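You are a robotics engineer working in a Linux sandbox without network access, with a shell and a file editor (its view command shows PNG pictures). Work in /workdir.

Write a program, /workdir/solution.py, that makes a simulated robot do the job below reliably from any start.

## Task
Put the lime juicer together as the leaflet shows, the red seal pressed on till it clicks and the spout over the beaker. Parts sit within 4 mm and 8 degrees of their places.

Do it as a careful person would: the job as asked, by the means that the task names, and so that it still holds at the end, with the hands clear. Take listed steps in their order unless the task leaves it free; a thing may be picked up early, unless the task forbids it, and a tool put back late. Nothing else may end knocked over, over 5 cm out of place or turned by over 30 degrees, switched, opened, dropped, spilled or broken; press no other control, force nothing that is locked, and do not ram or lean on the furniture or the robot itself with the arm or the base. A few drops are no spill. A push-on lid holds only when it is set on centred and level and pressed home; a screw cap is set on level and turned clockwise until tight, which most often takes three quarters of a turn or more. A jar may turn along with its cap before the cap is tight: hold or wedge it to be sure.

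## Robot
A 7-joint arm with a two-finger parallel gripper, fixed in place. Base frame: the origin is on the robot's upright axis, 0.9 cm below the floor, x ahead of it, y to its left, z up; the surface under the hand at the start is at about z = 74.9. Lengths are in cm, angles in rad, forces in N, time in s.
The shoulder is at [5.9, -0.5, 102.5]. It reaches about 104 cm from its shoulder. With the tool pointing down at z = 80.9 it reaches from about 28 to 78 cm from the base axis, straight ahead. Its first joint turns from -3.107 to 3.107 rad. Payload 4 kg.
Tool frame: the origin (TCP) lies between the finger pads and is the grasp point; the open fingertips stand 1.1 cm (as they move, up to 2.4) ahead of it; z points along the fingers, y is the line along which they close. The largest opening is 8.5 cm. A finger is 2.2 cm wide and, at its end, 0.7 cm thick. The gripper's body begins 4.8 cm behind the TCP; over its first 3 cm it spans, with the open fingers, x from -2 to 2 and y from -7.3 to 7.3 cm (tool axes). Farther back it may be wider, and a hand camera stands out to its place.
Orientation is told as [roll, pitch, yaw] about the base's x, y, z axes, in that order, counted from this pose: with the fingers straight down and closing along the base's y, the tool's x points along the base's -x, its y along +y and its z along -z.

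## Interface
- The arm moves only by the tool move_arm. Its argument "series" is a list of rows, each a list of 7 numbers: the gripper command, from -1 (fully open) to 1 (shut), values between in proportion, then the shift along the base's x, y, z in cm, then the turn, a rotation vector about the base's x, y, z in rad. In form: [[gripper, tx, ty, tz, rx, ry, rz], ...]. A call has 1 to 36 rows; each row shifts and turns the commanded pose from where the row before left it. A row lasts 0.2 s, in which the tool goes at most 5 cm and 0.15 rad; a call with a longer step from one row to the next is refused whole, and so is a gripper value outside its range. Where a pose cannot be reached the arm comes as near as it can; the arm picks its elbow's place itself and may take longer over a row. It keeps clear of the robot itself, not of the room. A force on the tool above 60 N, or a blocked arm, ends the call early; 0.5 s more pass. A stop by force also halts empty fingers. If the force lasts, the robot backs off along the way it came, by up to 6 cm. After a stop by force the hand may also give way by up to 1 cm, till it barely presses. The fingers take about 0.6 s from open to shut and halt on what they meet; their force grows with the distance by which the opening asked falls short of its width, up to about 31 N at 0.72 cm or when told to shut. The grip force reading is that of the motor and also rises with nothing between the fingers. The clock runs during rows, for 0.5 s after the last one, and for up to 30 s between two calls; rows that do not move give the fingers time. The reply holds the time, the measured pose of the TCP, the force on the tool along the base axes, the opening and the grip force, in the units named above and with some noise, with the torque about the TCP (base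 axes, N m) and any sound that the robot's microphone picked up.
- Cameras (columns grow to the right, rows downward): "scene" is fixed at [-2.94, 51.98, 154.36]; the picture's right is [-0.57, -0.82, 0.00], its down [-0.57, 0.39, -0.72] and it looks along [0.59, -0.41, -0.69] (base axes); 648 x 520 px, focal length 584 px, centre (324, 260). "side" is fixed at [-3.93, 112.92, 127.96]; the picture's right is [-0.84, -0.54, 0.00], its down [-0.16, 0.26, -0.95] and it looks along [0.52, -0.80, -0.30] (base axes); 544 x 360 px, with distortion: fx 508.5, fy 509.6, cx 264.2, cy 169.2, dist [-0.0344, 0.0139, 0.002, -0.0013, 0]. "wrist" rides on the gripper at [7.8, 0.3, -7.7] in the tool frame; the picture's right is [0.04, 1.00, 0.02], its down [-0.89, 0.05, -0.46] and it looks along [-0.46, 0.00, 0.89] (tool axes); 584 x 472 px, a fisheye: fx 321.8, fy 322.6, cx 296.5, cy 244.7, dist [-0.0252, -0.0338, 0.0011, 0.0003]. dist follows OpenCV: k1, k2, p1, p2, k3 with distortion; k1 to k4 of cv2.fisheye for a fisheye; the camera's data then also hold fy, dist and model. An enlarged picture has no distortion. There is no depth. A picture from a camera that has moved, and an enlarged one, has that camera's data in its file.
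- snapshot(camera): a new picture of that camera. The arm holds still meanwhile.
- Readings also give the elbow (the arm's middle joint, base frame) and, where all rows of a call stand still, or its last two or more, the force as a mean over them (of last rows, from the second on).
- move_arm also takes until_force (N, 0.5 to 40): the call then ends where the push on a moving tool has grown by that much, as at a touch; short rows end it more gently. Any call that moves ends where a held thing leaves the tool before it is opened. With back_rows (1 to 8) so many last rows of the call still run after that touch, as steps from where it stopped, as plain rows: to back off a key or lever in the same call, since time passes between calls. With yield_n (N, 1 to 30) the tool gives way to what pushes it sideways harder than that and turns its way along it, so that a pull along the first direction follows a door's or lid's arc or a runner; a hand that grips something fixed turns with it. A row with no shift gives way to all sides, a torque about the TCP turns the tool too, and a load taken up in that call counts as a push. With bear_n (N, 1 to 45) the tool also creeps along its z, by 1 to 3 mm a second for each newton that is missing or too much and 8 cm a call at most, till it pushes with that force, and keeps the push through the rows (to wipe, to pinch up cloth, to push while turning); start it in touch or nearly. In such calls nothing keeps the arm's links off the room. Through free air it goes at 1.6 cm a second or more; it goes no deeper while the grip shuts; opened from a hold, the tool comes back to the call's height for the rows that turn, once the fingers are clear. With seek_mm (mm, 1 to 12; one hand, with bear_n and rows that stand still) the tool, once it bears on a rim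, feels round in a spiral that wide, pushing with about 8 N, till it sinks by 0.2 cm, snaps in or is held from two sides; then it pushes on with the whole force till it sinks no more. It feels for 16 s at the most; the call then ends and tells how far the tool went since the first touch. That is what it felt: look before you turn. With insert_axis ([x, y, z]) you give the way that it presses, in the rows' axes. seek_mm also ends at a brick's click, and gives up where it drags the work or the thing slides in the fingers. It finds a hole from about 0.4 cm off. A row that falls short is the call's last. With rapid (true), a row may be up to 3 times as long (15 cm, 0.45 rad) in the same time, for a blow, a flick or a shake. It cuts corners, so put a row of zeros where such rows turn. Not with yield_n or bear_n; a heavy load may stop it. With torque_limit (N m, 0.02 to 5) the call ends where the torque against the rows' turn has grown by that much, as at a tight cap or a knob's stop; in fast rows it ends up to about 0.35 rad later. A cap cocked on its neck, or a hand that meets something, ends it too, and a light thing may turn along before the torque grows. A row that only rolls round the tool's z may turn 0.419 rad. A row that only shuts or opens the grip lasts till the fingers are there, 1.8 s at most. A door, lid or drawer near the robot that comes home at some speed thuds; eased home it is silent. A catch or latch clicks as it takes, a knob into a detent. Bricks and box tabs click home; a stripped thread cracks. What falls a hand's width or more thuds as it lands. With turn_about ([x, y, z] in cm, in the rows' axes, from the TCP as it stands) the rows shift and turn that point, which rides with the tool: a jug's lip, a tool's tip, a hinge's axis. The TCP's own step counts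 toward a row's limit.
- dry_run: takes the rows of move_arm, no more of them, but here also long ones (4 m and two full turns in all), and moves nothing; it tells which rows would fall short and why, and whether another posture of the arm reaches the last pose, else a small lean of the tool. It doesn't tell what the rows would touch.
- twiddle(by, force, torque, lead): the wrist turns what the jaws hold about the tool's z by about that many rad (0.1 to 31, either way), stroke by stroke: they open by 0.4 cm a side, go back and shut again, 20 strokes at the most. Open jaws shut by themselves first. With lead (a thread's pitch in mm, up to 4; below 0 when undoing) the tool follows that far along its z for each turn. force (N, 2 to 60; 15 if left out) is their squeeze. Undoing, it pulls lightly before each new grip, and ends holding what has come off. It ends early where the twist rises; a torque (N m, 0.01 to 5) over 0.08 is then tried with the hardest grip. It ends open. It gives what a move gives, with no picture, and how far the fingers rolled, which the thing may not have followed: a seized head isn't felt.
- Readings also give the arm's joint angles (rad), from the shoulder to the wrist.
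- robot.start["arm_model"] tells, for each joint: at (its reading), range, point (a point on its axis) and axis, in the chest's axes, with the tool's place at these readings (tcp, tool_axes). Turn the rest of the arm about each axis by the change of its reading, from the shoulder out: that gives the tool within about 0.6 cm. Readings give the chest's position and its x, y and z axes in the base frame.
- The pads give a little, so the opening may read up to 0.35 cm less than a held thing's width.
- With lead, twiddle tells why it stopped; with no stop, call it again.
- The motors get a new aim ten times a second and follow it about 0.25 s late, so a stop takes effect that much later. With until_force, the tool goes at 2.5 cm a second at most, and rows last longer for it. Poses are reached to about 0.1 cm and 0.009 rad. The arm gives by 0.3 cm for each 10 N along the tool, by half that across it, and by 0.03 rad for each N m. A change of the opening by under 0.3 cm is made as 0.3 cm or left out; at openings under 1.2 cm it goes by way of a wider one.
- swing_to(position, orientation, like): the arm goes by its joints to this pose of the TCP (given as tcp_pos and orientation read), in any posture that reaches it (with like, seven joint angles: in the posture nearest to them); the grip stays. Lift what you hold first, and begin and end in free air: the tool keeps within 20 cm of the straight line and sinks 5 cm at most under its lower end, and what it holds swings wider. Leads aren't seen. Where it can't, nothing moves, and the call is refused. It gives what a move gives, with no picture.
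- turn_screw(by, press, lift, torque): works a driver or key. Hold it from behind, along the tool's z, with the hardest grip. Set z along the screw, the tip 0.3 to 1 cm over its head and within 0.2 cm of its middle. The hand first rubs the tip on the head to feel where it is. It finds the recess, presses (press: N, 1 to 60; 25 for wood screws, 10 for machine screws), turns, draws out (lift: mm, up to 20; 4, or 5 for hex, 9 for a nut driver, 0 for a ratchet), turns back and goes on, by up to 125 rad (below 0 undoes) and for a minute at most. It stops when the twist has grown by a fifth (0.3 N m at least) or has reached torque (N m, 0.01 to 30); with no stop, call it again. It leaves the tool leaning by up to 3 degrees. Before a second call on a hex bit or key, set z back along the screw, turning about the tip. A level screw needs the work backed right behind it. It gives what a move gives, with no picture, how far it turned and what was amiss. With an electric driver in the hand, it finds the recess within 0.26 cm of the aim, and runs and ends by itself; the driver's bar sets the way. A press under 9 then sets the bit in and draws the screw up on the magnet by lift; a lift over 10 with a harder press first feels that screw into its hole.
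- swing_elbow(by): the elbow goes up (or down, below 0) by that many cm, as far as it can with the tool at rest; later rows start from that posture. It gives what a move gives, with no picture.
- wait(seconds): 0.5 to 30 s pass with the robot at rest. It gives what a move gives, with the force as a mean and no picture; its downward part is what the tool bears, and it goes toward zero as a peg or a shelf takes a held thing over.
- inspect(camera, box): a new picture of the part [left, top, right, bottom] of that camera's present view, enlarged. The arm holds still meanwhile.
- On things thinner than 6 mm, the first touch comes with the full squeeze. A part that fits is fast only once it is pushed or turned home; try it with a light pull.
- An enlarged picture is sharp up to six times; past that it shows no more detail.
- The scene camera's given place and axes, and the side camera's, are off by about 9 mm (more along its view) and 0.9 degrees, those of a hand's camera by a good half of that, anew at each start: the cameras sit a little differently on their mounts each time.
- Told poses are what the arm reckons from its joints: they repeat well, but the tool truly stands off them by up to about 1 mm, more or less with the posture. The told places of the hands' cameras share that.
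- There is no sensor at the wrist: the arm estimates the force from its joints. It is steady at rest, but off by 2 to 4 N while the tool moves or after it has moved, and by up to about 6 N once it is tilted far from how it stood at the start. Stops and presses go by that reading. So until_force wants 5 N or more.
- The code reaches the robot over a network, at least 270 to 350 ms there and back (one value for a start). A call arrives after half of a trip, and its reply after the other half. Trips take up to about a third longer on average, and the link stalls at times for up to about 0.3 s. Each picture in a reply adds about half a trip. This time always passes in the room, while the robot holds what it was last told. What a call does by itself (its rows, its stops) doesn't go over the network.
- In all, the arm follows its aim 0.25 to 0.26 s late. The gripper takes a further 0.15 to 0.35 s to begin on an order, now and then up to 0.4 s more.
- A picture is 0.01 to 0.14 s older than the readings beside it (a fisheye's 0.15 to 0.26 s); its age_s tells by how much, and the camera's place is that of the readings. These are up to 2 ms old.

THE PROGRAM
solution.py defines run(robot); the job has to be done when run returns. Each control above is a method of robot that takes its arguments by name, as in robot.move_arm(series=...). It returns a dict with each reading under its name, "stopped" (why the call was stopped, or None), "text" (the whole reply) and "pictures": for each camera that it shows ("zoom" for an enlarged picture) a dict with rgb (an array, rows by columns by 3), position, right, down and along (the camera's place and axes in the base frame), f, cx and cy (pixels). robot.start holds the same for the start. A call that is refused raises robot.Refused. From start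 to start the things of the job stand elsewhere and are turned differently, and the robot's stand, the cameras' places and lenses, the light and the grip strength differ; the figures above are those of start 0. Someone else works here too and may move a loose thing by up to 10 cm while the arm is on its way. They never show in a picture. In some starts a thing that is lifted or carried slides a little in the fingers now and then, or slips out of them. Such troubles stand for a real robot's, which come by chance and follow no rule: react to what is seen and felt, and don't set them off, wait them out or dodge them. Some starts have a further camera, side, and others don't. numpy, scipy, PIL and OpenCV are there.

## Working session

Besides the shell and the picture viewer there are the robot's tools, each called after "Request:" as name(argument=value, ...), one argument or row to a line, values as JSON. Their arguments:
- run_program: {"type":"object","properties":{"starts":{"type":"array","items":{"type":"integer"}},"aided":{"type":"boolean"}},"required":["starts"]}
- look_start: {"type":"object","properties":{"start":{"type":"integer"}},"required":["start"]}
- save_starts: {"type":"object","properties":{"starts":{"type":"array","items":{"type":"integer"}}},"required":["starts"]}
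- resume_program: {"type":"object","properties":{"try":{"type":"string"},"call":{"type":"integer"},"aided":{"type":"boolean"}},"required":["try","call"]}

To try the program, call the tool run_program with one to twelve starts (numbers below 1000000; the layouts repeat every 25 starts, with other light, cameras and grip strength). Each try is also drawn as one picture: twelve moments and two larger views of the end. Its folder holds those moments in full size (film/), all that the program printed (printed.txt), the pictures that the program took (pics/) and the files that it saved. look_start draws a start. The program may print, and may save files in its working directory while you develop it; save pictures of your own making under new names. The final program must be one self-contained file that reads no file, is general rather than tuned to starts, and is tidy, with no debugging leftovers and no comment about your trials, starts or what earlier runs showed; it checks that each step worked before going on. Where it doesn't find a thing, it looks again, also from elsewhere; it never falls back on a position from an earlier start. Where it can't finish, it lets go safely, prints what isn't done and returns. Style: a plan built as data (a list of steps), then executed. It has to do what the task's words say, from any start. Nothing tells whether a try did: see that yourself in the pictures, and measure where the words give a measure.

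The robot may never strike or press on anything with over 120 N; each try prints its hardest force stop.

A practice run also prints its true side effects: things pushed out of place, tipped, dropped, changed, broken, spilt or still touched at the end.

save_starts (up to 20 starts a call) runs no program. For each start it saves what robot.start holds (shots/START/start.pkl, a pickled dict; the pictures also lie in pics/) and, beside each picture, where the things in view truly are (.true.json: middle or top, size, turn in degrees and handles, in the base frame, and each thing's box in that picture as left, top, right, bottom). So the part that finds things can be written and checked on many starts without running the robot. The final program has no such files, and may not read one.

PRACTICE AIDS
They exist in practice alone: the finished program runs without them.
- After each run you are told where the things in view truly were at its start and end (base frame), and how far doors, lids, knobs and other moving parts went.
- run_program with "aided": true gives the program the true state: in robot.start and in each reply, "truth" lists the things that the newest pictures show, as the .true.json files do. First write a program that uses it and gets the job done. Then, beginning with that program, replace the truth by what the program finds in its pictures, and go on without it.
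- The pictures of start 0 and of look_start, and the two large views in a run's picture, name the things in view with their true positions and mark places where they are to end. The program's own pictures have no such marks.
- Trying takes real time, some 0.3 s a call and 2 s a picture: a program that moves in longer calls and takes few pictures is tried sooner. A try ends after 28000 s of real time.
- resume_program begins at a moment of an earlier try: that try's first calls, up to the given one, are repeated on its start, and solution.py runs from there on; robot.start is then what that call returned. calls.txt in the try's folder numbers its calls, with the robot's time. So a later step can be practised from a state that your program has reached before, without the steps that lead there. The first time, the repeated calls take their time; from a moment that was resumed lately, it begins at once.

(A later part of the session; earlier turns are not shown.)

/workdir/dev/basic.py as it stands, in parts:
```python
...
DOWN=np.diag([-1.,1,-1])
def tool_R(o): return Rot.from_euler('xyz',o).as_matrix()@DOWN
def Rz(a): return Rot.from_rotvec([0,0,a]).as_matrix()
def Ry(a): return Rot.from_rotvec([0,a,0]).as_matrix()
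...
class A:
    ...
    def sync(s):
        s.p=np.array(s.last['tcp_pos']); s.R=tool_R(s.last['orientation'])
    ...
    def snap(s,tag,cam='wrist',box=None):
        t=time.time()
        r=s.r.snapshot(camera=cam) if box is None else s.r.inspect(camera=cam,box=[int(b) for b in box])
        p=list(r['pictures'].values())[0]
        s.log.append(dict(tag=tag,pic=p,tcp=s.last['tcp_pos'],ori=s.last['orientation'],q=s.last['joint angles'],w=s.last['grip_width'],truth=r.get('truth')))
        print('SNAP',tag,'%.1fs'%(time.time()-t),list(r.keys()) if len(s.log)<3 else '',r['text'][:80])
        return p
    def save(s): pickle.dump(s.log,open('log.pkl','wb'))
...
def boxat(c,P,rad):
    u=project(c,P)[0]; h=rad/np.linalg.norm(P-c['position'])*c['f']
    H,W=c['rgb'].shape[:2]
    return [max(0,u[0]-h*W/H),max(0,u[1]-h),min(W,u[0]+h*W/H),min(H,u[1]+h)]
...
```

View /tmp/a.png

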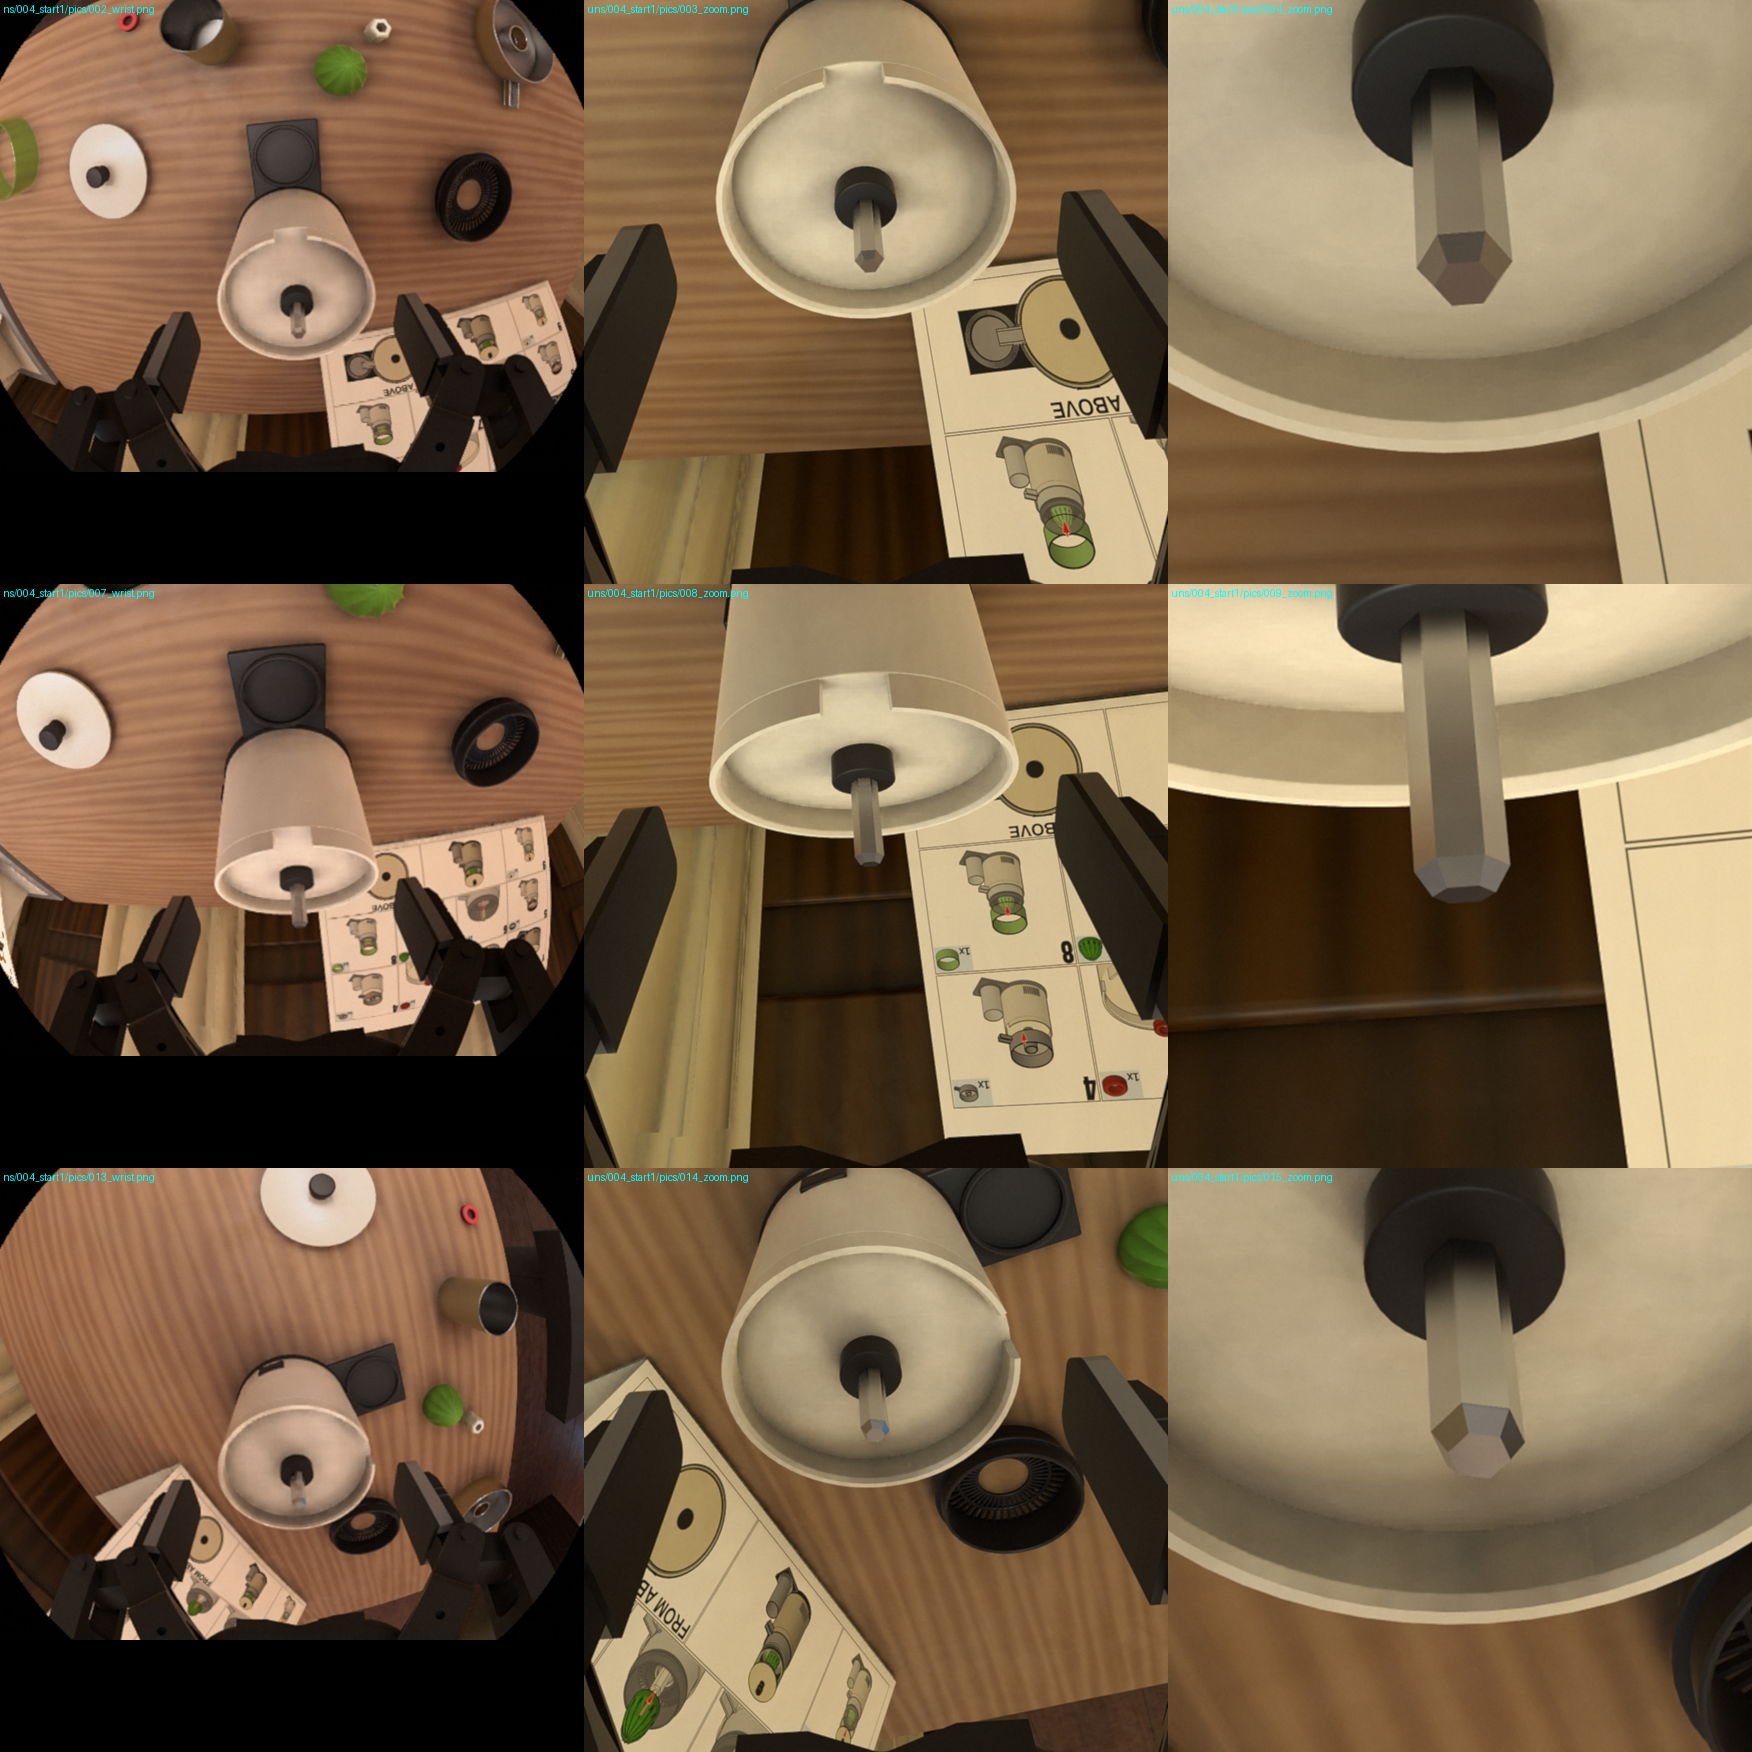

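```bash
cd /workdir && cat >> dev/basic.py <<'E'
def hand_R(psi,l):
    c,s=np.cos(psi),np.sin(psi)
    x=np.array([c*np.cos(l),s*np.cos(l),np.sin(l)]); z=np.array([c*np.sin(l),s*np.sin(l),-np.cos(l)])
    return np.c_[x,np.cross(z,x),z]
S0=np.array([6,0,102.5])
def posture(p,R):
    W=p-30.95*R[:,2]-S0; d=np.linalg.norm(W); a,b=42.08,31.44
    if not 25<d<72.5: return None
    az=np.arctan2(W[1],W[0]); q4=np.arccos((d*d-a*a-b*b)/(2*a*b))
    q2=np.arccos(W[2]/d)-np.arctan2(b*np.sin(q4),a+b*np.cos(q4))
    M=(Rz(az)@Ry(q2+q4)).T@R@Rz(np.pi)
    e=Rot.from_matrix(M).as_euler('ZYZ')
    return np.array([az,q2,0,q4,-e[0],e[1],-e[2]])
def ori(R): return Rot.from_matrix(R@DOWN).as_euler('xyz')
def path(a,p,psi,l,still=3,g=None,step=4,**kw):
    if g is not None: a.g=g
    p=np.array(p,float)
    n=int(max(1,np.ceil(np.linalg.norm(p-a.p)/step),np.ceil(np.hypot(psi-a.psi,l-a.l)/.14)))
    rows=[];P0=a.p.copy()
    for k in range(1,n+1):
        t=k/n; q=P0+(p-P0)*t; R=hand_R(a.psi+(psi-a.psi)*t,a.l+(l-a.l)*t)
        rows.append([a.g,*(q-a.p),*Rot.from_matrix(R@a.R.T).as_rotvec()]); a.p=q;a.R=R
    rows+=[[a.g,0,0,0,0,0,0]]*still
    for k in range(0,len(rows),36): a.last=a.r.move_arm(series=[list(map(float,r)) for r in rows[k:k+36]],**kw)
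    a.psi=psi;a.l=l
    e=np.array(a.last['tcp_pos'])-p; w=Rot.from_matrix(tool_R(a.last['orientation'])@a.R.T).as_rotvec()
    q=posture(p,a.R)
    extra=[l for l in a.last['text'].split('\n') if l.split(':')[0] not in ('clock','tcp_pos','orientation','contact_force','mean force','wrist_torque','grip_width','grasp_force','joint angles','elbow','chest position','chest axes',"joints allow a turn about the tool's z of")]
    print('P',p.round(1),'err',e.round(2),w.round(3),'q',np.round(a.last['joint angles'],2),None if q is None else q.round(2),'F',a.last.get('mean force',a.last['contact_force']),'w',a.last['grip_width'],a.last['grasp_force'],extra)
    if a.last['stopped']: a.sync()
def swing(a,p,psi,l):
    p=np.array(p,float);R=hand_R(psi,l)
    a.last=a.r.swing_to(position=p.tolist(),orientation=ori(R).tolist(),like=posture(p,R).tolist())
    print('SWING',a.last['text'].replace('\n',' | '),posture(p,R))
    a.p=p;a.R=R;a.psi=psi;a.l=l
def axes(truth):
    T={}
    for t in truth:
        y=np.radians(t['yaw']); c=np.array(t['centre'],float); n=t['name'].split()[-1]
        if n in('base','bowl'): c-=(t['size'][0]-t['size'][1])/2*np.array([np.cos(y),np.sin(y),0])
        T[n]=dict(c=c,yaw=y,r=t['size'][1]/2,z0=t['foot_top_z'][0],z1=t['foot_top_z'][1])
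    return T
E
cat > solution.py <<'E'
import sys; sys.path.insert(0,'/workdir/dev')
from basic import *
def run(robot):
    a=A(robot); T=axes(robot.start['truth'])
    swing(a,[48,0,114],0,.2)
    for az in (-.6,0,.55):
        path(a,[6+44*np.cos(az),44*np.sin(az),114],az,.2); a.snap('over')
    for n in ['base','beaker','seal','bowl','sieve','coupling','cone','guard','lid']:
        t=T[n]; c=t['c'].copy()
        if n=='base': c[2]=t['z0']+12
        az=np.arctan2(c[1],c[0]-6); D=19 if t['r']>4 else 17
        for dpsi,l in [(-2.4,0),(-1.6,.45),(-1.2,-.25),(0,0),(0,.55),(1.2,-.25),(1.6,.45),(2.4,0)]:
            R=hand_R(az+dpsi,l); d=np.array([-.5,0,.866])
            for DD in (D,D+3,D+6,D+10):
                p=c-R@(np.array([7.8,0,-7.7])+DD*d)
                pts=np.array([[0,5,1],[0,-5,1],[0,7,-5],[0,-7,-5],[8,0,-8],[0,0,-8],[0,0,-14],[0,0,-20]])@R.T+p
                ok=all(((np.hypot(*(pts[:,:2]-o['c'][:2]).T)>o['r']+5)|(pts[:,2]>o['z1']+3)).all() for m,o in T.items() if m!='leaflet') and pts[:,2].min()>t['z0']+2 and pts[:,0].max()<80
                if ok: break
            q=posture(p,R)
            if not ok or q is None or not .3<q[5]<1.9 or abs(q[6])>2.8 or q[3]>2.4: print('skip',n,dpsi,l); continue
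            path(a,[*a.p[:2],max(a.p[2],97)],a.psi,a.l,still=0)
            path(a,[*p[:2],max(p[2],97)],az+dpsi,l,still=0)
            path(a,p,az+dpsi,l)
            pic=a.snap(n); a.snap(n+'z',box=boxat(pic,c,max(t['r'],(t['z1']-t['z0'])/2)*1.25+(2 if n=='bowl' else .3)))
            if n=='base':
                a.snap('shaftz',box=boxat(pic,c+[0,0,2.5],3.5))
                try: a.snap('trayz',box=boxat(pic,np.array([c[0]+10*np.cos(t['yaw']),c[1]+10*np.sin(t['yaw']),t['z0']]),6))
                except Exception as e: print(e)
    a.save()
E
```

```text
(no output)
```

Request:
run_program(
  starts=[11],
  aided=true,
)

```text
start 11: the program crashed; ended at 462 s after 303 calls; force stops 0; side effects: none; picture: runs/005_start11/film.png
truly, at the start (base frame, cm): juicer base middle [56.2, 2.1, 81.9], turned -102.0 degrees; juice beaker middle [44.1, -13.6, 77.8], turned 91.0 degrees; juice bowl middle [60.8, 19.7, 75.7], turned 173.0 degrees; pulp sieve middle [64.3, -29.6, 75.1], turned -38.0 degrees; drive coupling middle [49.2, 18.2, 75.2], turned -121.0 degrees; reamer cone middle [34.2, -10.3, 75.8], turned 37.0 degrees; splash guard middle [37.0, -31.5, 76.1], turned 75.0 degrees; juicer lid middle [38.1, 42.5, 75.3], turned 129.0 degrees; shaft seal middle [55.2, 33.4, 74.0], turned -55.0 degrees
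truly, at the end (base frame, cm): juicer base middle [56.2, 2.1, 81.9], turned -102.0 degrees; juice beaker middle [44.1, -13.6, 77.8], turned 91.0 degrees; juice bowl middle [60.8, 19.7, 75.7], turned 173.0 degrees; pulp sieve middle [64.3, -29.6, 75.1], turned -38.0 degrees; drive coupling middle [49.2, 18.2, 75.2], turned -121.0 degrees; reamer cone middle [34.2, -10.3, 75.8], turned 37.0 degrees; splash guard middle [37.0, -31.5, 76.1], turned 75.0 degrees; juicer lid middle [38.1, 42.5, 75.3], turned 129.0 degrees; shaft seal middle [55.2, 33.4, 74.0], turned -55.0 degrees
6] [ 1.229  0.027 -1.252] q [ 1.61 -1.46  0.36  1.03 -2.26 -2.05  3.06] [-0.77  0.36  0.    1.67 -0.    1.11  2.37] F [1.1, -3.2, 3.6] w 8.51 0.0 []
P [38.3 40.8 97. ] err [ -1.71 -19.28  24.3 ] [-1.057 -0.489 -0.637] q [ 1.55  1.05  1.72  0.99 -3.06 -2.05  1.11] [ 0.9   0.56  0.    1.34 -0.    1.24 -2.38] F [-7.4, -1.5, -1.6] w 8.51 0.0 ['out of reach, approached as far as the arm can: row 18 (row 18: joint 5, 6 at its end (1 is at the shoulder); short by 0.7 cm and 0.035 rad)']
P [38.3 40.8 84.1] err [ -1.74 -19.32  24.3 ] [-1.059 -0.488 -0.636] q [ 1.61  1.07  1.38  1.27 -3.06 -1.86  0.73] [ 0.9   0.71  0.    1.53 -0.    0.9  -2.38] F [-6.82, -0.91, 0.54] w 8.51 0.0 []
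SNAP lid 0.9s  taken
SNAP lidz 0.8s  1.11 times; it has an f, cx and cy of its own
P [38.3 40.8 97. ] err [ -1.76 -19.27  24.28] [-1.058 -0.487 -0.636] q [ 1.55  1.03  1.67  0.99 -3.03 -2.05  1.08] [ 0.9   0.56  0.    1.34 -0.    1.24 -2.38] F [-5.5, -2.1, -2.9] w 8.51 0.0 []
P [36.3 43.9 97. ] err [ -0.78 -20.82  24.29] [-0.328 -1.011 -0.836] q [ 1.91  1.    1.56  1.35 -2.78 -1.66  0.96] [ 1.21  0.68  0.    1.23  0.43  1.4  -2.  ] F [-7.0, -1.7, -2.4] w 8.51 0.0 ["out of reach, approached as far as the arm can: row 4 (row 4: the arm would meet the robot's body; short by 0.3 cm and 0.087 rad)"]
P [36.3 43.9 83.9] err [ -0.75 -20.87  24.29] [-0.331 -1.012 -0.837] q [ 1.88  1.04  1.24  1.54 -2.79 -1.56  0.61] [ 1.21  0.83  0.    1.4   0.48  1.11 -2.14] F [-5.78, -0.2, 0.04] w 8.51 0.0 []
SNAP lid 0.9s  taken
Traceback (most recent call last):
  File "solution.py", line 24, in run
    pic=a.snap(n); a.snap(n+'z',box=boxat(pic,c,max(t['r'],(t['z1']-t['z0'])/2)*1.25+(2 if n=='bowl' else .3)))
                   ~~~~~~^^^^^^^^^^^^^^^^^^^^^^^^^^^^^^^^^^^^^^^^^^^^^^^^^^^^^^^^^^^^^^^^^^^^^^^^^^^^^^^^^^^^^^
  File "/workdir/dev/basic.py", line 28, in snap
    r=s.r.snapshot(camera=cam) if box is None else s.r.inspect(camera=cam,box=[int(b) for b in box])
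                                                   ~~~~~~~~~~~^^^^^^^^^^^^^^^^^^^^^^^^^^^^^^^^^^^^^^
Refused: 512 is not a number from 0 to 472
```

```bash
cd /workdir && grep -v SNAP runs/005_start11/printed.txt | cut -c1-330 | head -9;  grep -v SNAP runs/005_start11/printed.txt | grep -n -B3 -m2 "out of" | cut -c1-330
```

```text
SWING clock: 8.2 | tcp_pos: [48.05, -0.0, 114.05] | orientation: [0.002, 0.201, -3.142] | contact_force: [-0.4, 1.3, 1.7] | wrist_torque: [0.11, -0.05, -0.31] | grip_width: 8.51 | grasp_force: 0.1 | joint angles: [-0.01, 0.106, -0.009, 1.463, 0.003, 1.374, 0.002] | elbow: [10.48, -0.6, 144.3] | chest position: [0.0, -0.01, 102.4
 -1.23259516e-32  1.37031632e+00  1.22464680e-16]
P [ 42.3 -24.8 114. ] err [ 0.02 -0.02  0.  ] [-0.002  0.005  0.004] q [-0.36  0.15  0.29  1.41 -0.05  1.38  0.06] [-0.6   0.15  0.    1.41 -0.    1.38  0.  ] F [-1.87, -0.23, 0.66] w 8.51 0.1 []
P [ 50.   0. 114.] err [-0.01 -0.   -0.02] [-0.004 -0.    -0.   ] q [-0.    0.15  0.    1.41  0.    1.38 -0.  ] [0.   0.15 0.   1.41 0.   1.38 0.  ] F [-1.19, -2.5, 1.49] w 8.51 0.1 []
P [ 43.5  23.  114. ] err [ 0.02 -0.01  0.02] [-0.001  0.001 -0.002] q [ 0.33  0.17 -0.26  1.4   0.05  1.38 -0.04] [0.55 0.15 0.   1.41 0.   1.38 0.  ] F [-0.16, -0.66, 2.63] w 8.51 0.0 []
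P [ 43.5  23.  114. ] err [ 0.01 -0.01  0.02] [-0.001  0.001 -0.   ] q [ 0.33  0.17 -0.26  1.4   0.05  1.38 -0.04] [0.55 0.15 0.   1.41 0.   1.38 0.  ] F [-0.11, -0.74, 2.45] w 8.51 0.1 []
P [55.8  4.3 97. ] err [ 0.17 -0.03  0.06] [-0.002 -0.002 -0.001] q [ 0.29  0.52  0.33  1.43 -0.17  1.22 -2.23] [ 0.09  0.51  0.    1.42  0.    1.21 -2.38] F [-0.1, -0.6, -0.2] w 8.51 0.1 []
P [55.8  4.3 94.4] err [ 0.09 -0.04 -0.03] [-0.003 -0.     0.001] q [ 0.29  0.55  0.33  1.48 -0.18  1.15 -2.22] [ 0.09  0.54  0.    1.47 -0.    1.13 -2.38] F [-0.69, -0.53, 2.11] w 8.51 0.1 []
P [55.8  4.3 97. ] err [ 0.06 -0.08  0.01] [-0.003 -0.001  0.001] q [ 0.29  0.52  0.34  1.43 -0.17  1.22 -2.23] [ 0.09  0.51  0.    1.42 -0.    1.21 -2.38] F [-1.2, -0.8, 0.7] w 8.51 0.1 []
105-P [ 65.8 -30.4  83.9] err [-0.22  0.75 -0.07] [-0.005 -0.029 -0.004] q [-0.06  1.35  1.56  0.9  -1.41  1.68  0.5 ] [-0.47  1.06  0.    0.77  0.    1.31  0.  ] F [-0.66, 0.23, 0.99] w 8.51 0.0 []
106-skip sieve 0 0.55
107-P [ 65.8 -30.4  97. ] err [-0.19  0.75 -0.03] [-0.011 -0.027 -0.005] q [-0.16  1.17  1.59  0.62 -1.36  1.87  0.35] [-0.47  1.02  0.    0.44 -0.    1.68  0.  ] F [-2.2, -0.7, 2.8] w 8.51 0.0 []
108:P [ 67.1 -27.1  97. ] err [-0.85 -0.49 -0.17] [ 0.064 -0.118 -0.469] q [-0.36  1.2   1.5   0.04 -1.4   2.03  0.7 ] None F [-3.1, -0.1, 1.1] w 8.51 0.1 ['out of reach, approached as far as the arm can: row 6 (row 6: joint 4, 6 at its end (1 is at the shoulder); short by 0.3 cm and 0.07 rad)']
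--
111-P [ 63.3 -31.7  97. ] err [-0.91 -0.5  -0.12] [ 0.239  0.2   -0.38 ] q [-0.65  1.22  1.02  0.28 -1.52  2.04  1.38] [-0.7   1.04  0.    0.5  -0.44  1.71  1.8 ] F [1.4, -4.3, 2.7] w 8.51 0.0 []
112-P [ 63.3 -31.7  83.7] err [-0.89 -0.47 -0.12] [ 0.239  0.2   -0.38 ] q [-0.53  1.33  1.05  0.61 -1.47  1.88  1.68] [-0.7   1.11  0.    0.77 -0.44  1.41  1.94] F [0.62, -2.62, 1.68] w 8.51 0.1 []
113-P [ 63.3 -31.7  97. ] err [-0.95 -0.45 -0.07] [ 0.232  0.198 -0.384] q [-0.64  1.2   1.01  0.32 -1.49  2.04  1.4 ] [-0.7   1.04  0.    0.5  -0.44  1.71  1.8 ] F [1.7, -3.3, 2.1] w 8.51 0.0 []
114:P [ 63.7 -28.   97. ] err [-1.22 -3.75 -0.13] [ 0.553  0.182 -1.145] q [-0.71  1.25  0.8   0.08 -1.33  2.06  1.32] [-0.45  0.89  0.    0.71 -0.    1.54  2.38] F [1.4, -2.2, 2.8] w 8.51 0.0 ['out of reach, approached as far as the arm can: row 2 (row 2: joint 6 at its end (1 is at the shoulder); short by 0.5 cm and 0.122 rad)
```

```bash
cd /workdir && grep -v SNAP runs/005_start11/printed.txt | sed -n '9,104p' | awk 'NR%4==0' | cut -c1-125
```

```text
P [56.8  7.9 97. ] err [ 0.04 -0.01  0.03] [ 0.002 -0.001 -0.   ] q [ 0.56  0.64  0.29  1.32  0.27  1.32 -1.89] [ 0.41  0.63 
P [58.6  5.8 97. ] err [0.07 0.02 0.04] [-0.004  0.002  0.004] q [-0.03  0.6  -0.24  1.29  0.15  1.27 -0.11] [0.11 0.58 0.   
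P [53.8  5.3 97. ] err [ 0.05  0.02 -0.  ] [ 0.002 -0.002 -0.002] q [-0.14  0.21 -0.28  2.08  0.21  0.32 -0.2 ] [ 0.11  0.19 
P [58.5 11.3 97. ] err [ 0.11 -0.04  0.06] [ 0.005 -0.003  0.001] q [ 0.08  0.76 -0.52  1.1   0.53  1.55  0.74] [0.33 0.7  0.
P [55.6  6.6 97. ] err [ 0.09  0.   -0.05] [-0.001 -0.002  0.009] q [-0.39  0.7  -0.97  1.4   0.58  1.34  1.92] [ 0.13  0.51 
P [ 42.1 -14.5  87.4] err [-0.11  0.2  -0.02] [0.    0.    0.004] q [-0.24  0.41  0.18  1.97 -0.1   0.77 -2.26] [-0.38  0.42 
P [ 44.9 -11.5  97. ] err [-0.16  0.22  0.01] [ 0.004 -0.003  0.006] q [ 0.1   0.4   0.1   1.71  0.4   1.22 -2.11] [ 0.02  0.
P [ 46.2 -14.3  97. ] err [-0.04  0.21  0.03] [ 0.001 -0.004  0.008] q [-0.74  0.41 -0.57  1.67  0.24  1.13 -0.22] [-0.34  0.
P [48.4 -8.6 97. ] err [-0.02  0.22  0.02] [0.002 0.002 0.002] q [-0.54  0.6  -0.8   1.51  0.57  1.44  0.51] [-0.06  0.47  0.
P [ 43.4 -15.7  87.4] err [-0.1   0.27  0.01] [-0.001 -0.003 -0.001] q [-1.37  0.86 -1.1   1.82  0.38  0.94  1.45] [-0.71  0.
P [ 43.1 -11.7  97. ] err [-0.09  0.27  0.07] [-0.002 -0.005  0.002] q [-1.14  0.6  -1.3   1.78  0.61  1.24  1.73] [-0.3   0.
P [53.9 35.4 97. ] err [ 0.1   0.18 -0.08] [-0.001  0.005  0.01 ] q [ 0.8   0.85 -0.14  0.91  0.53  1.55 -1.95] [ 0.86  0.83 
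P [57.2 32.  80.6] err [0.1  0.11 0.05] [ 0.002 -0.     0.001] q [ 0.26  1.07 -0.47  1.    0.19  1.24 -1.2 ] [ 0.45  1.01  0.
skip seal 0 0.55
P [54.7 35.8 97. ] err [ 0.04  0.08 -0.02] [-0.     0.002  0.005] q [ 0.53  0.97 -0.71  0.74  0.75  1.74  0.83] [0.74 0.88 0.
P [54.5 33.5 97. ] err [ 0.18  0.14 -0.02] [-0.005  0.003  0.011] q [ 0.22  0.95 -1.07  0.98  0.79  1.57  1.97] [0.6  0.73 0.
P [61.  16.7 87.1] err [-0.    0.32  0.03] [0.001 0.002 0.008] q [ 0.29  0.78 -0.01  1.26  0.01  1.1  -2.36] [ 0.29  0.78  0.
skip bowl -1.2 -0.25
skip bowl 0 0.55
P [62.6 23.3 97. ] err [-0.08  0.37  0.  ] [0.004 0.002 0.007] q [ 0.34  0.98 -0.59  0.67  0.66  1.75  0.87] [0.5  0.92 0.   
P [56.3 22.2 97. ] err [-0.03  0.3   0.05] [-0.003 -0.001  0.013] q [-0.04  0.84 -1.02  1.19  0.7   1.46  1.86] [ 0.41  0.63 
P [ 62.7 -30.1  83.9] err [-0.22  0.52  0.01] [0.    0.    0.011] q [-0.37  0.97  0.27  1.   -0.24  1.2  -2.24] [-0.49  0.97 
P [ 65.4 -27.6  97. ] err [-0.28  0.46  0.02] [0.003 0.001 0.009] q [-0.14  1.02  0.36  0.55  0.14  1.67 -1.7 ] [-0.24  1.04 
P [ 65.8 -30.4  97. ] err [-0.15  0.75  0.02] [-0.006 -0.031 -0.002] q [-0.17  1.21  1.73  0.62 -1.5   1.93  0.35] [-0.47  1.
```

```bash
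cd /workdir && python3 - <<'E'
s=open('dev/basic.py').read()
s=s.replace("""    p=np.array(p,float)
    n=int(max(1,np.ceil(np.linalg.norm(p-a.p)/step),np.ceil(np.hypot(psi-a.psi,l-a.l)/.14)))""","""    p=np.array(p,float); a.sync()
    n=int(max(1,np.ceil(np.linalg.norm(p-a.p)/step),np.ceil(np.hypot(psi-a.psi,l-a.l)/.125)))""")
s+='''
def elbow(a):
    if abs(a.last['joint angles'][2])>.35:
        q=a.last['joint angles'];t=a.last['clock'];p=a.last['tcp_pos']
        try:
            a.last=a.r.swing_elbow(by=20)
            print('ELBOW',q,t,p,a.last['text'].replace('\\n',' | '))
        except Exception as e: print('ELBOW refused',e)
'''
open('dev/basic.py','w').write(s)
s=open('solution.py').read()
s=s.replace("            path(a,p,az+dpsi,l)\n","            elbow(a); path(a,p,az+dpsi,l)\n").replace("if not ok or q is None","if not ok or q is None or posture(np.array([*p[:2],97]),R) is None")
s=s.replace("                except Exception as e: print(e)\n","                except Exception as e: print(e)\n        a.save()\n")
open('solution.py','w').write(s)
E
```

```text
(no output)
```

Request:
run_program(
  starts=[11],
  aided=true,
)

```text
start 11: the program ran to its end; ended at 539 s after 346 calls; force stops 0; side effects: none; picture: runs/006_start11/film.png
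truly, at the start (base frame, cm): juicer base middle [56.2, 2.1, 81.9], turned -102.0 degrees; juice beaker middle [44.1, -13.6, 77.8], turned 91.0 degrees; juice bowl middle [60.8, 19.7, 75.7], turned 173.0 degrees; pulp sieve middle [64.3, -29.6, 75.1], turned -38.0 degrees; drive coupling middle [49.2, 18.2, 75.2], turned -121.0 degrees; reamer cone middle [34.2, -10.3, 75.8], turned 37.0 degrees; splash guard middle [37.0, -31.5, 76.1], turned 75.0 degrees; juicer lid middle [38.1, 42.5, 75.3], turned 129.0 degrees; shaft seal middle [55.2, 33.4, 74.0], turned -55.0 degrees
truly, at the end (base frame, cm): juicer base middle [56.2, 2.1, 81.9], turned -102.0 degrees; juice beaker middle [44.1, -13.6, 77.8], turned 91.0 degrees; juice bowl middle [60.8, 19.7, 75.7], turned 173.0 degrees; pulp sieve middle [64.3, -29.6, 75.1], turned -38.0 degrees; drive coupling middle [49.2, 18.2, 75.2], turned -121.0 degrees; reamer cone middle [34.2, -10.3, 75.8], turned 37.0 degrees; splash guard middle [37.0, -31.5, 76.1], turned 75.0 degrees; juicer lid middle [38.1, 42.5, 75.3], turned 129.0 degrees; shaft seal middle [55.2, 33.4, 74.0], turned -55.0 degrees
entation: [-0.009, -0.25, -1.019] | contact_force: [-4.1, -0.1, 0.5] | wrist_torque: [0.03, -0.67, -0.04] | grip_width: 8.51 | grasp_force: 0.1 | joint angles: [0.955, 0.752, -0.321, 1.059, 0.408, 1.529, 0.857] | elbow: [22.97, 22.97, 133.3] | out of reach, approached as far as the arm can: row 1 | chest position: [0.0, -0.01, 102.47] | chest axes: [[1.0, 0.0, 0.0], [0.0, 1.0, 0.0], [0.0, 0.0, 1.0]]
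P [36.1 45.7 83.4] err [-0.03  0.03 -0.02] [ 0.004 -0.003  0.003] q [ 0.96  0.88 -0.3   1.27  0.47  1.2   0.75] [1.11 0.86 0.   1.28 0.23 1.15 0.91] F [-4.18, -0.19, 1.46] w 8.51 0.2 []
SNAP lid 0.9s  taken
SNAP lidz 0.8s  1.38 times; it has an f, cx and cy of its own
P [36.1 45.7 97. ] err [-0.01 -0.03  0.09] [ 0.002 -0.001 -0.004] q [ 0.96  0.74 -0.32  1.07  0.42  1.52  0.85] [1.11 0.72 0.   1.08 0.21 1.48 0.98] F [-1.4, -1.5, 1.5] w 8.51 0.0 []
P [40.  41.2 97. ] err [-0.02 -0.01 -0.01] [-0.001  0.001  0.005] q [ 0.3   0.78 -0.7   1.21  0.02  1.33  1.67] [ 0.64  0.68  0.    1.23 -0.43  1.4   2.  ] F [-1.4, -0.2, 1.8] w 8.51 0.0 []
ELBOW [0.298, 0.782, -0.698, 1.213, 0.023, 1.333, 1.672] 526.8 [39.94, 41.17, 96.99] clock: 528.9 | tcp_pos: [39.97, 41.18, 96.95] | orientation: [-0.004, 0.447, -0.618] | contact_force: [-0.4, -2.0, 0.6] | wrist_torque: [0.27, 0.14, -0.28] | grip_width: 8.51 | grasp_force: 0.1 | joint angles: [0.569, 0.684, -0.133, 1.227, -0.351, 1.377, 1.941] | elbow: [28.71, 13.82, 135.09] | out of reach, approached as far as the arm can: row 1 | chest position: [0.0, -0.01, 102.47] | chest axes: [[1.0, 0.0, 0.0], [0.0, 1.0, 0.0], [0.0, 0.0, 1.0]]
P [40.  41.2 83.9] err [ 0.04 -0.06  0.01] [0.005 0.001 0.002] q [ 0.56  0.84 -0.14  1.39 -0.38  1.08  2.08] [ 0.64  0.83  0.    1.4  -0.48  1.11  2.14] F [0.59, -1.06, 1.94] w 8.51 0.1 []
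SNAP lid 0.8s  taken
SNAP lidz 0.8s  1.38 times; it has an f, cx and cy of its own
P [40.  41.2 97. ] err [-0.06  0.11  0.03] [-0.004 -0.003  0.001] q [ 0.58  0.68 -0.12  1.23 -0.36  1.38  1.94] [ 0.64  0.68  0.    1.23 -0.43  1.4   2.  ] F [-1.0, -1.0, -0.1] w 8.51 0.1 []
P [36.4 42.2 97. ] err [ 0.05 -0.05 -0.03] [0.    0.    0.001] q [ 0.84  0.57 -0.17  1.34  0.09  1.24  2.31] [ 0.95  0.56  0.    1.34 -0.    1.24  2.38] F [-0.4, -0.7, 2.1] w 8.51 0.1 []
P [36.4 42.2 84.1] err [ 0.02 -0.02  0.05] [ 0.  0. -0.] q [ 0.86  0.72 -0.15  1.53  0.12  0.91  2.28] [ 0.95  0.71  0.    1.53 -0.    0.9   2.38] F [-2.5, 0.13, 1.86] w 8.51 0.1 []
SNAP lid 0.8s  taken
SNAP lidz 0.8s  1.39 times; it has an f, cx and cy of its own
```

```bash
cd /workdir && grep ELBOW runs/006_start11/printed.txt | sed 's/chest.*1.0]]//; s/contact_force.*grasp_force//' | cut -c1-420 | head -6; grep -c "out of" runs/006_start11/printed.txt
```

```text
ELBOW [0.099, 0.757, -0.494, 1.096, 0.511, 1.55, 0.74] 59.3 [58.52, 11.34, 96.99] clock: 60.7 | tcp_pos: [58.45, 11.4, 97.03] | orientation: [0.0, -0.252, -1.838] | : 0.0 | joint angles: [0.154, 0.735, -0.374, 1.105, 0.436, 1.522, 0.785] | elbow: [33.8, 3.7, 133.91] | out of reach, approached as far as the arm can: row 1 | 
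ELBOW [-0.569, 0.75, -0.745, 1.295, 0.035, 1.297, 1.665] 67.4 [57.27, 3.39, 97.05] clock: 69.4 | tcp_pos: [57.26, 3.33, 96.99] | orientation: [-0.003, 0.451, -1.429] | : 0.1 | joint angles: [-0.328, 0.653, -0.255, 1.304, -0.288, 1.333, 1.915] | elbow: [29.9, -8.7, 136.01] | out of reach, approached as far as the arm can: row 1 | 
ELBOW [0.333, 0.374, 0.972, 1.817, -0.339, 1.134, -1.99] 91.1 [42.21, -14.53, 96.93] clock: 92.5 | tcp_pos: [42.25, -14.47, 97.01] | orientation: [0.001, 0.002, 0.4] | : 0.0 | joint angles: [0.26, 0.342, 0.855, 1.813, -0.284, 1.117, -2.047] | elbow: [20.3, 2.99, 141.99] | out of reach, approached as far as the arm can: row 1 | 
ELBOW [0.531, 0.478, 0.74, 1.719, 0.141, 1.155, -1.836] 99.2 [44.95, -11.51, 96.9] clock: 100.6 | tcp_pos: [44.95, -11.49, 96.92] | orientation: [-0.002, 0.453, 1.202] | : 0.0 | joint angles: [0.454, 0.454, 0.618, 1.717, 0.201, 1.164, -1.901] | elbow: [23.09, 7.59, 140.2] | out of reach, approached as far as the arm can: row 1 | 
ELBOW [-0.305, 0.447, 0.419, 1.597, -0.372, 1.312, -0.714] 107.2 [44.29, -18.08, 96.98] clock: 108.3 | tcp_pos: [44.24, -18.05, 96.98] | orientation: [0.0, -0.25, 1.596] | : 0.1 | joint angles: [-0.311, 0.452, 0.417, 1.592, -0.375, 1.323, -0.714] | elbow: [23.5, -6.21, 140.2] | out of reach, approached as far as the arm can: row 1 | 
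ELBOW [-0.97, 0.443, -0.37, 1.691, -0.293, 1.189, 2.004] 129.7 [43.45, -15.74, 96.99] clock: 130.8 | tcp_pos: [43.45, -15.74, 96.97] | orientation: [-0.002, 0.447, -1.892] | : 0.2 | joint angles: [-0.967, 0.443, -0.368, 1.689, -0.29, 1.19, 2.0] | elbow: [15.61, -14.99, 140.6] | out of reach, approached as far as the arm can: row 1 | 
28
```

```bash
cd /workdir && cat > /tmp/a.py <<'E'
import pickle,numpy as np,cv2
L=pickle.load(open('runs/006_start11/log.pkl','rb'))
from collections import Counter
print(Counter(l['tag'] for l in L))
ims=[]
for t in ['trayz','beakerz','sealz','bowlz','sievez','couplingz','conez','guardz','lidz']:
    S=[l for l in L if l['tag']==t]
    for l in (S[1],S[2]): ims.append(cv2.resize(l['pic']['rgb'],(330,330),interpolation=cv2.INTER_AREA))
m=np.vstack([np.hstack(ims[i:i+6]) for i in (0,6,12)])
o=np.hstack([l['pic']['rgb'] for l in L[:3]]); o=np.pad(o,((0,0),(0,m.shape[1]-o.shape[1]),(0,0)))
cv2.imwrite('/tmp/a.png',np.vstack([m,o])[...,::-1])
E
python3 /tmp/a.py
```

```text
Counter({'base': 8, 'basez': 8, 'shaftz': 8, 'trayz': 8, 'beaker': 7, 'beakerz': 7, 'seal': 7, 'sealz': 7, 'cone': 7, 'conez': 7, 'guard': 7, 'guardz': 7, 'lid': 7, 'lidz': 7, 'bowl': 6, 'bowlz': 6, 'sieve': 5, 'sievez': 5, 'coupling': 4, 'couplingz': 4, 'over': 3})
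```

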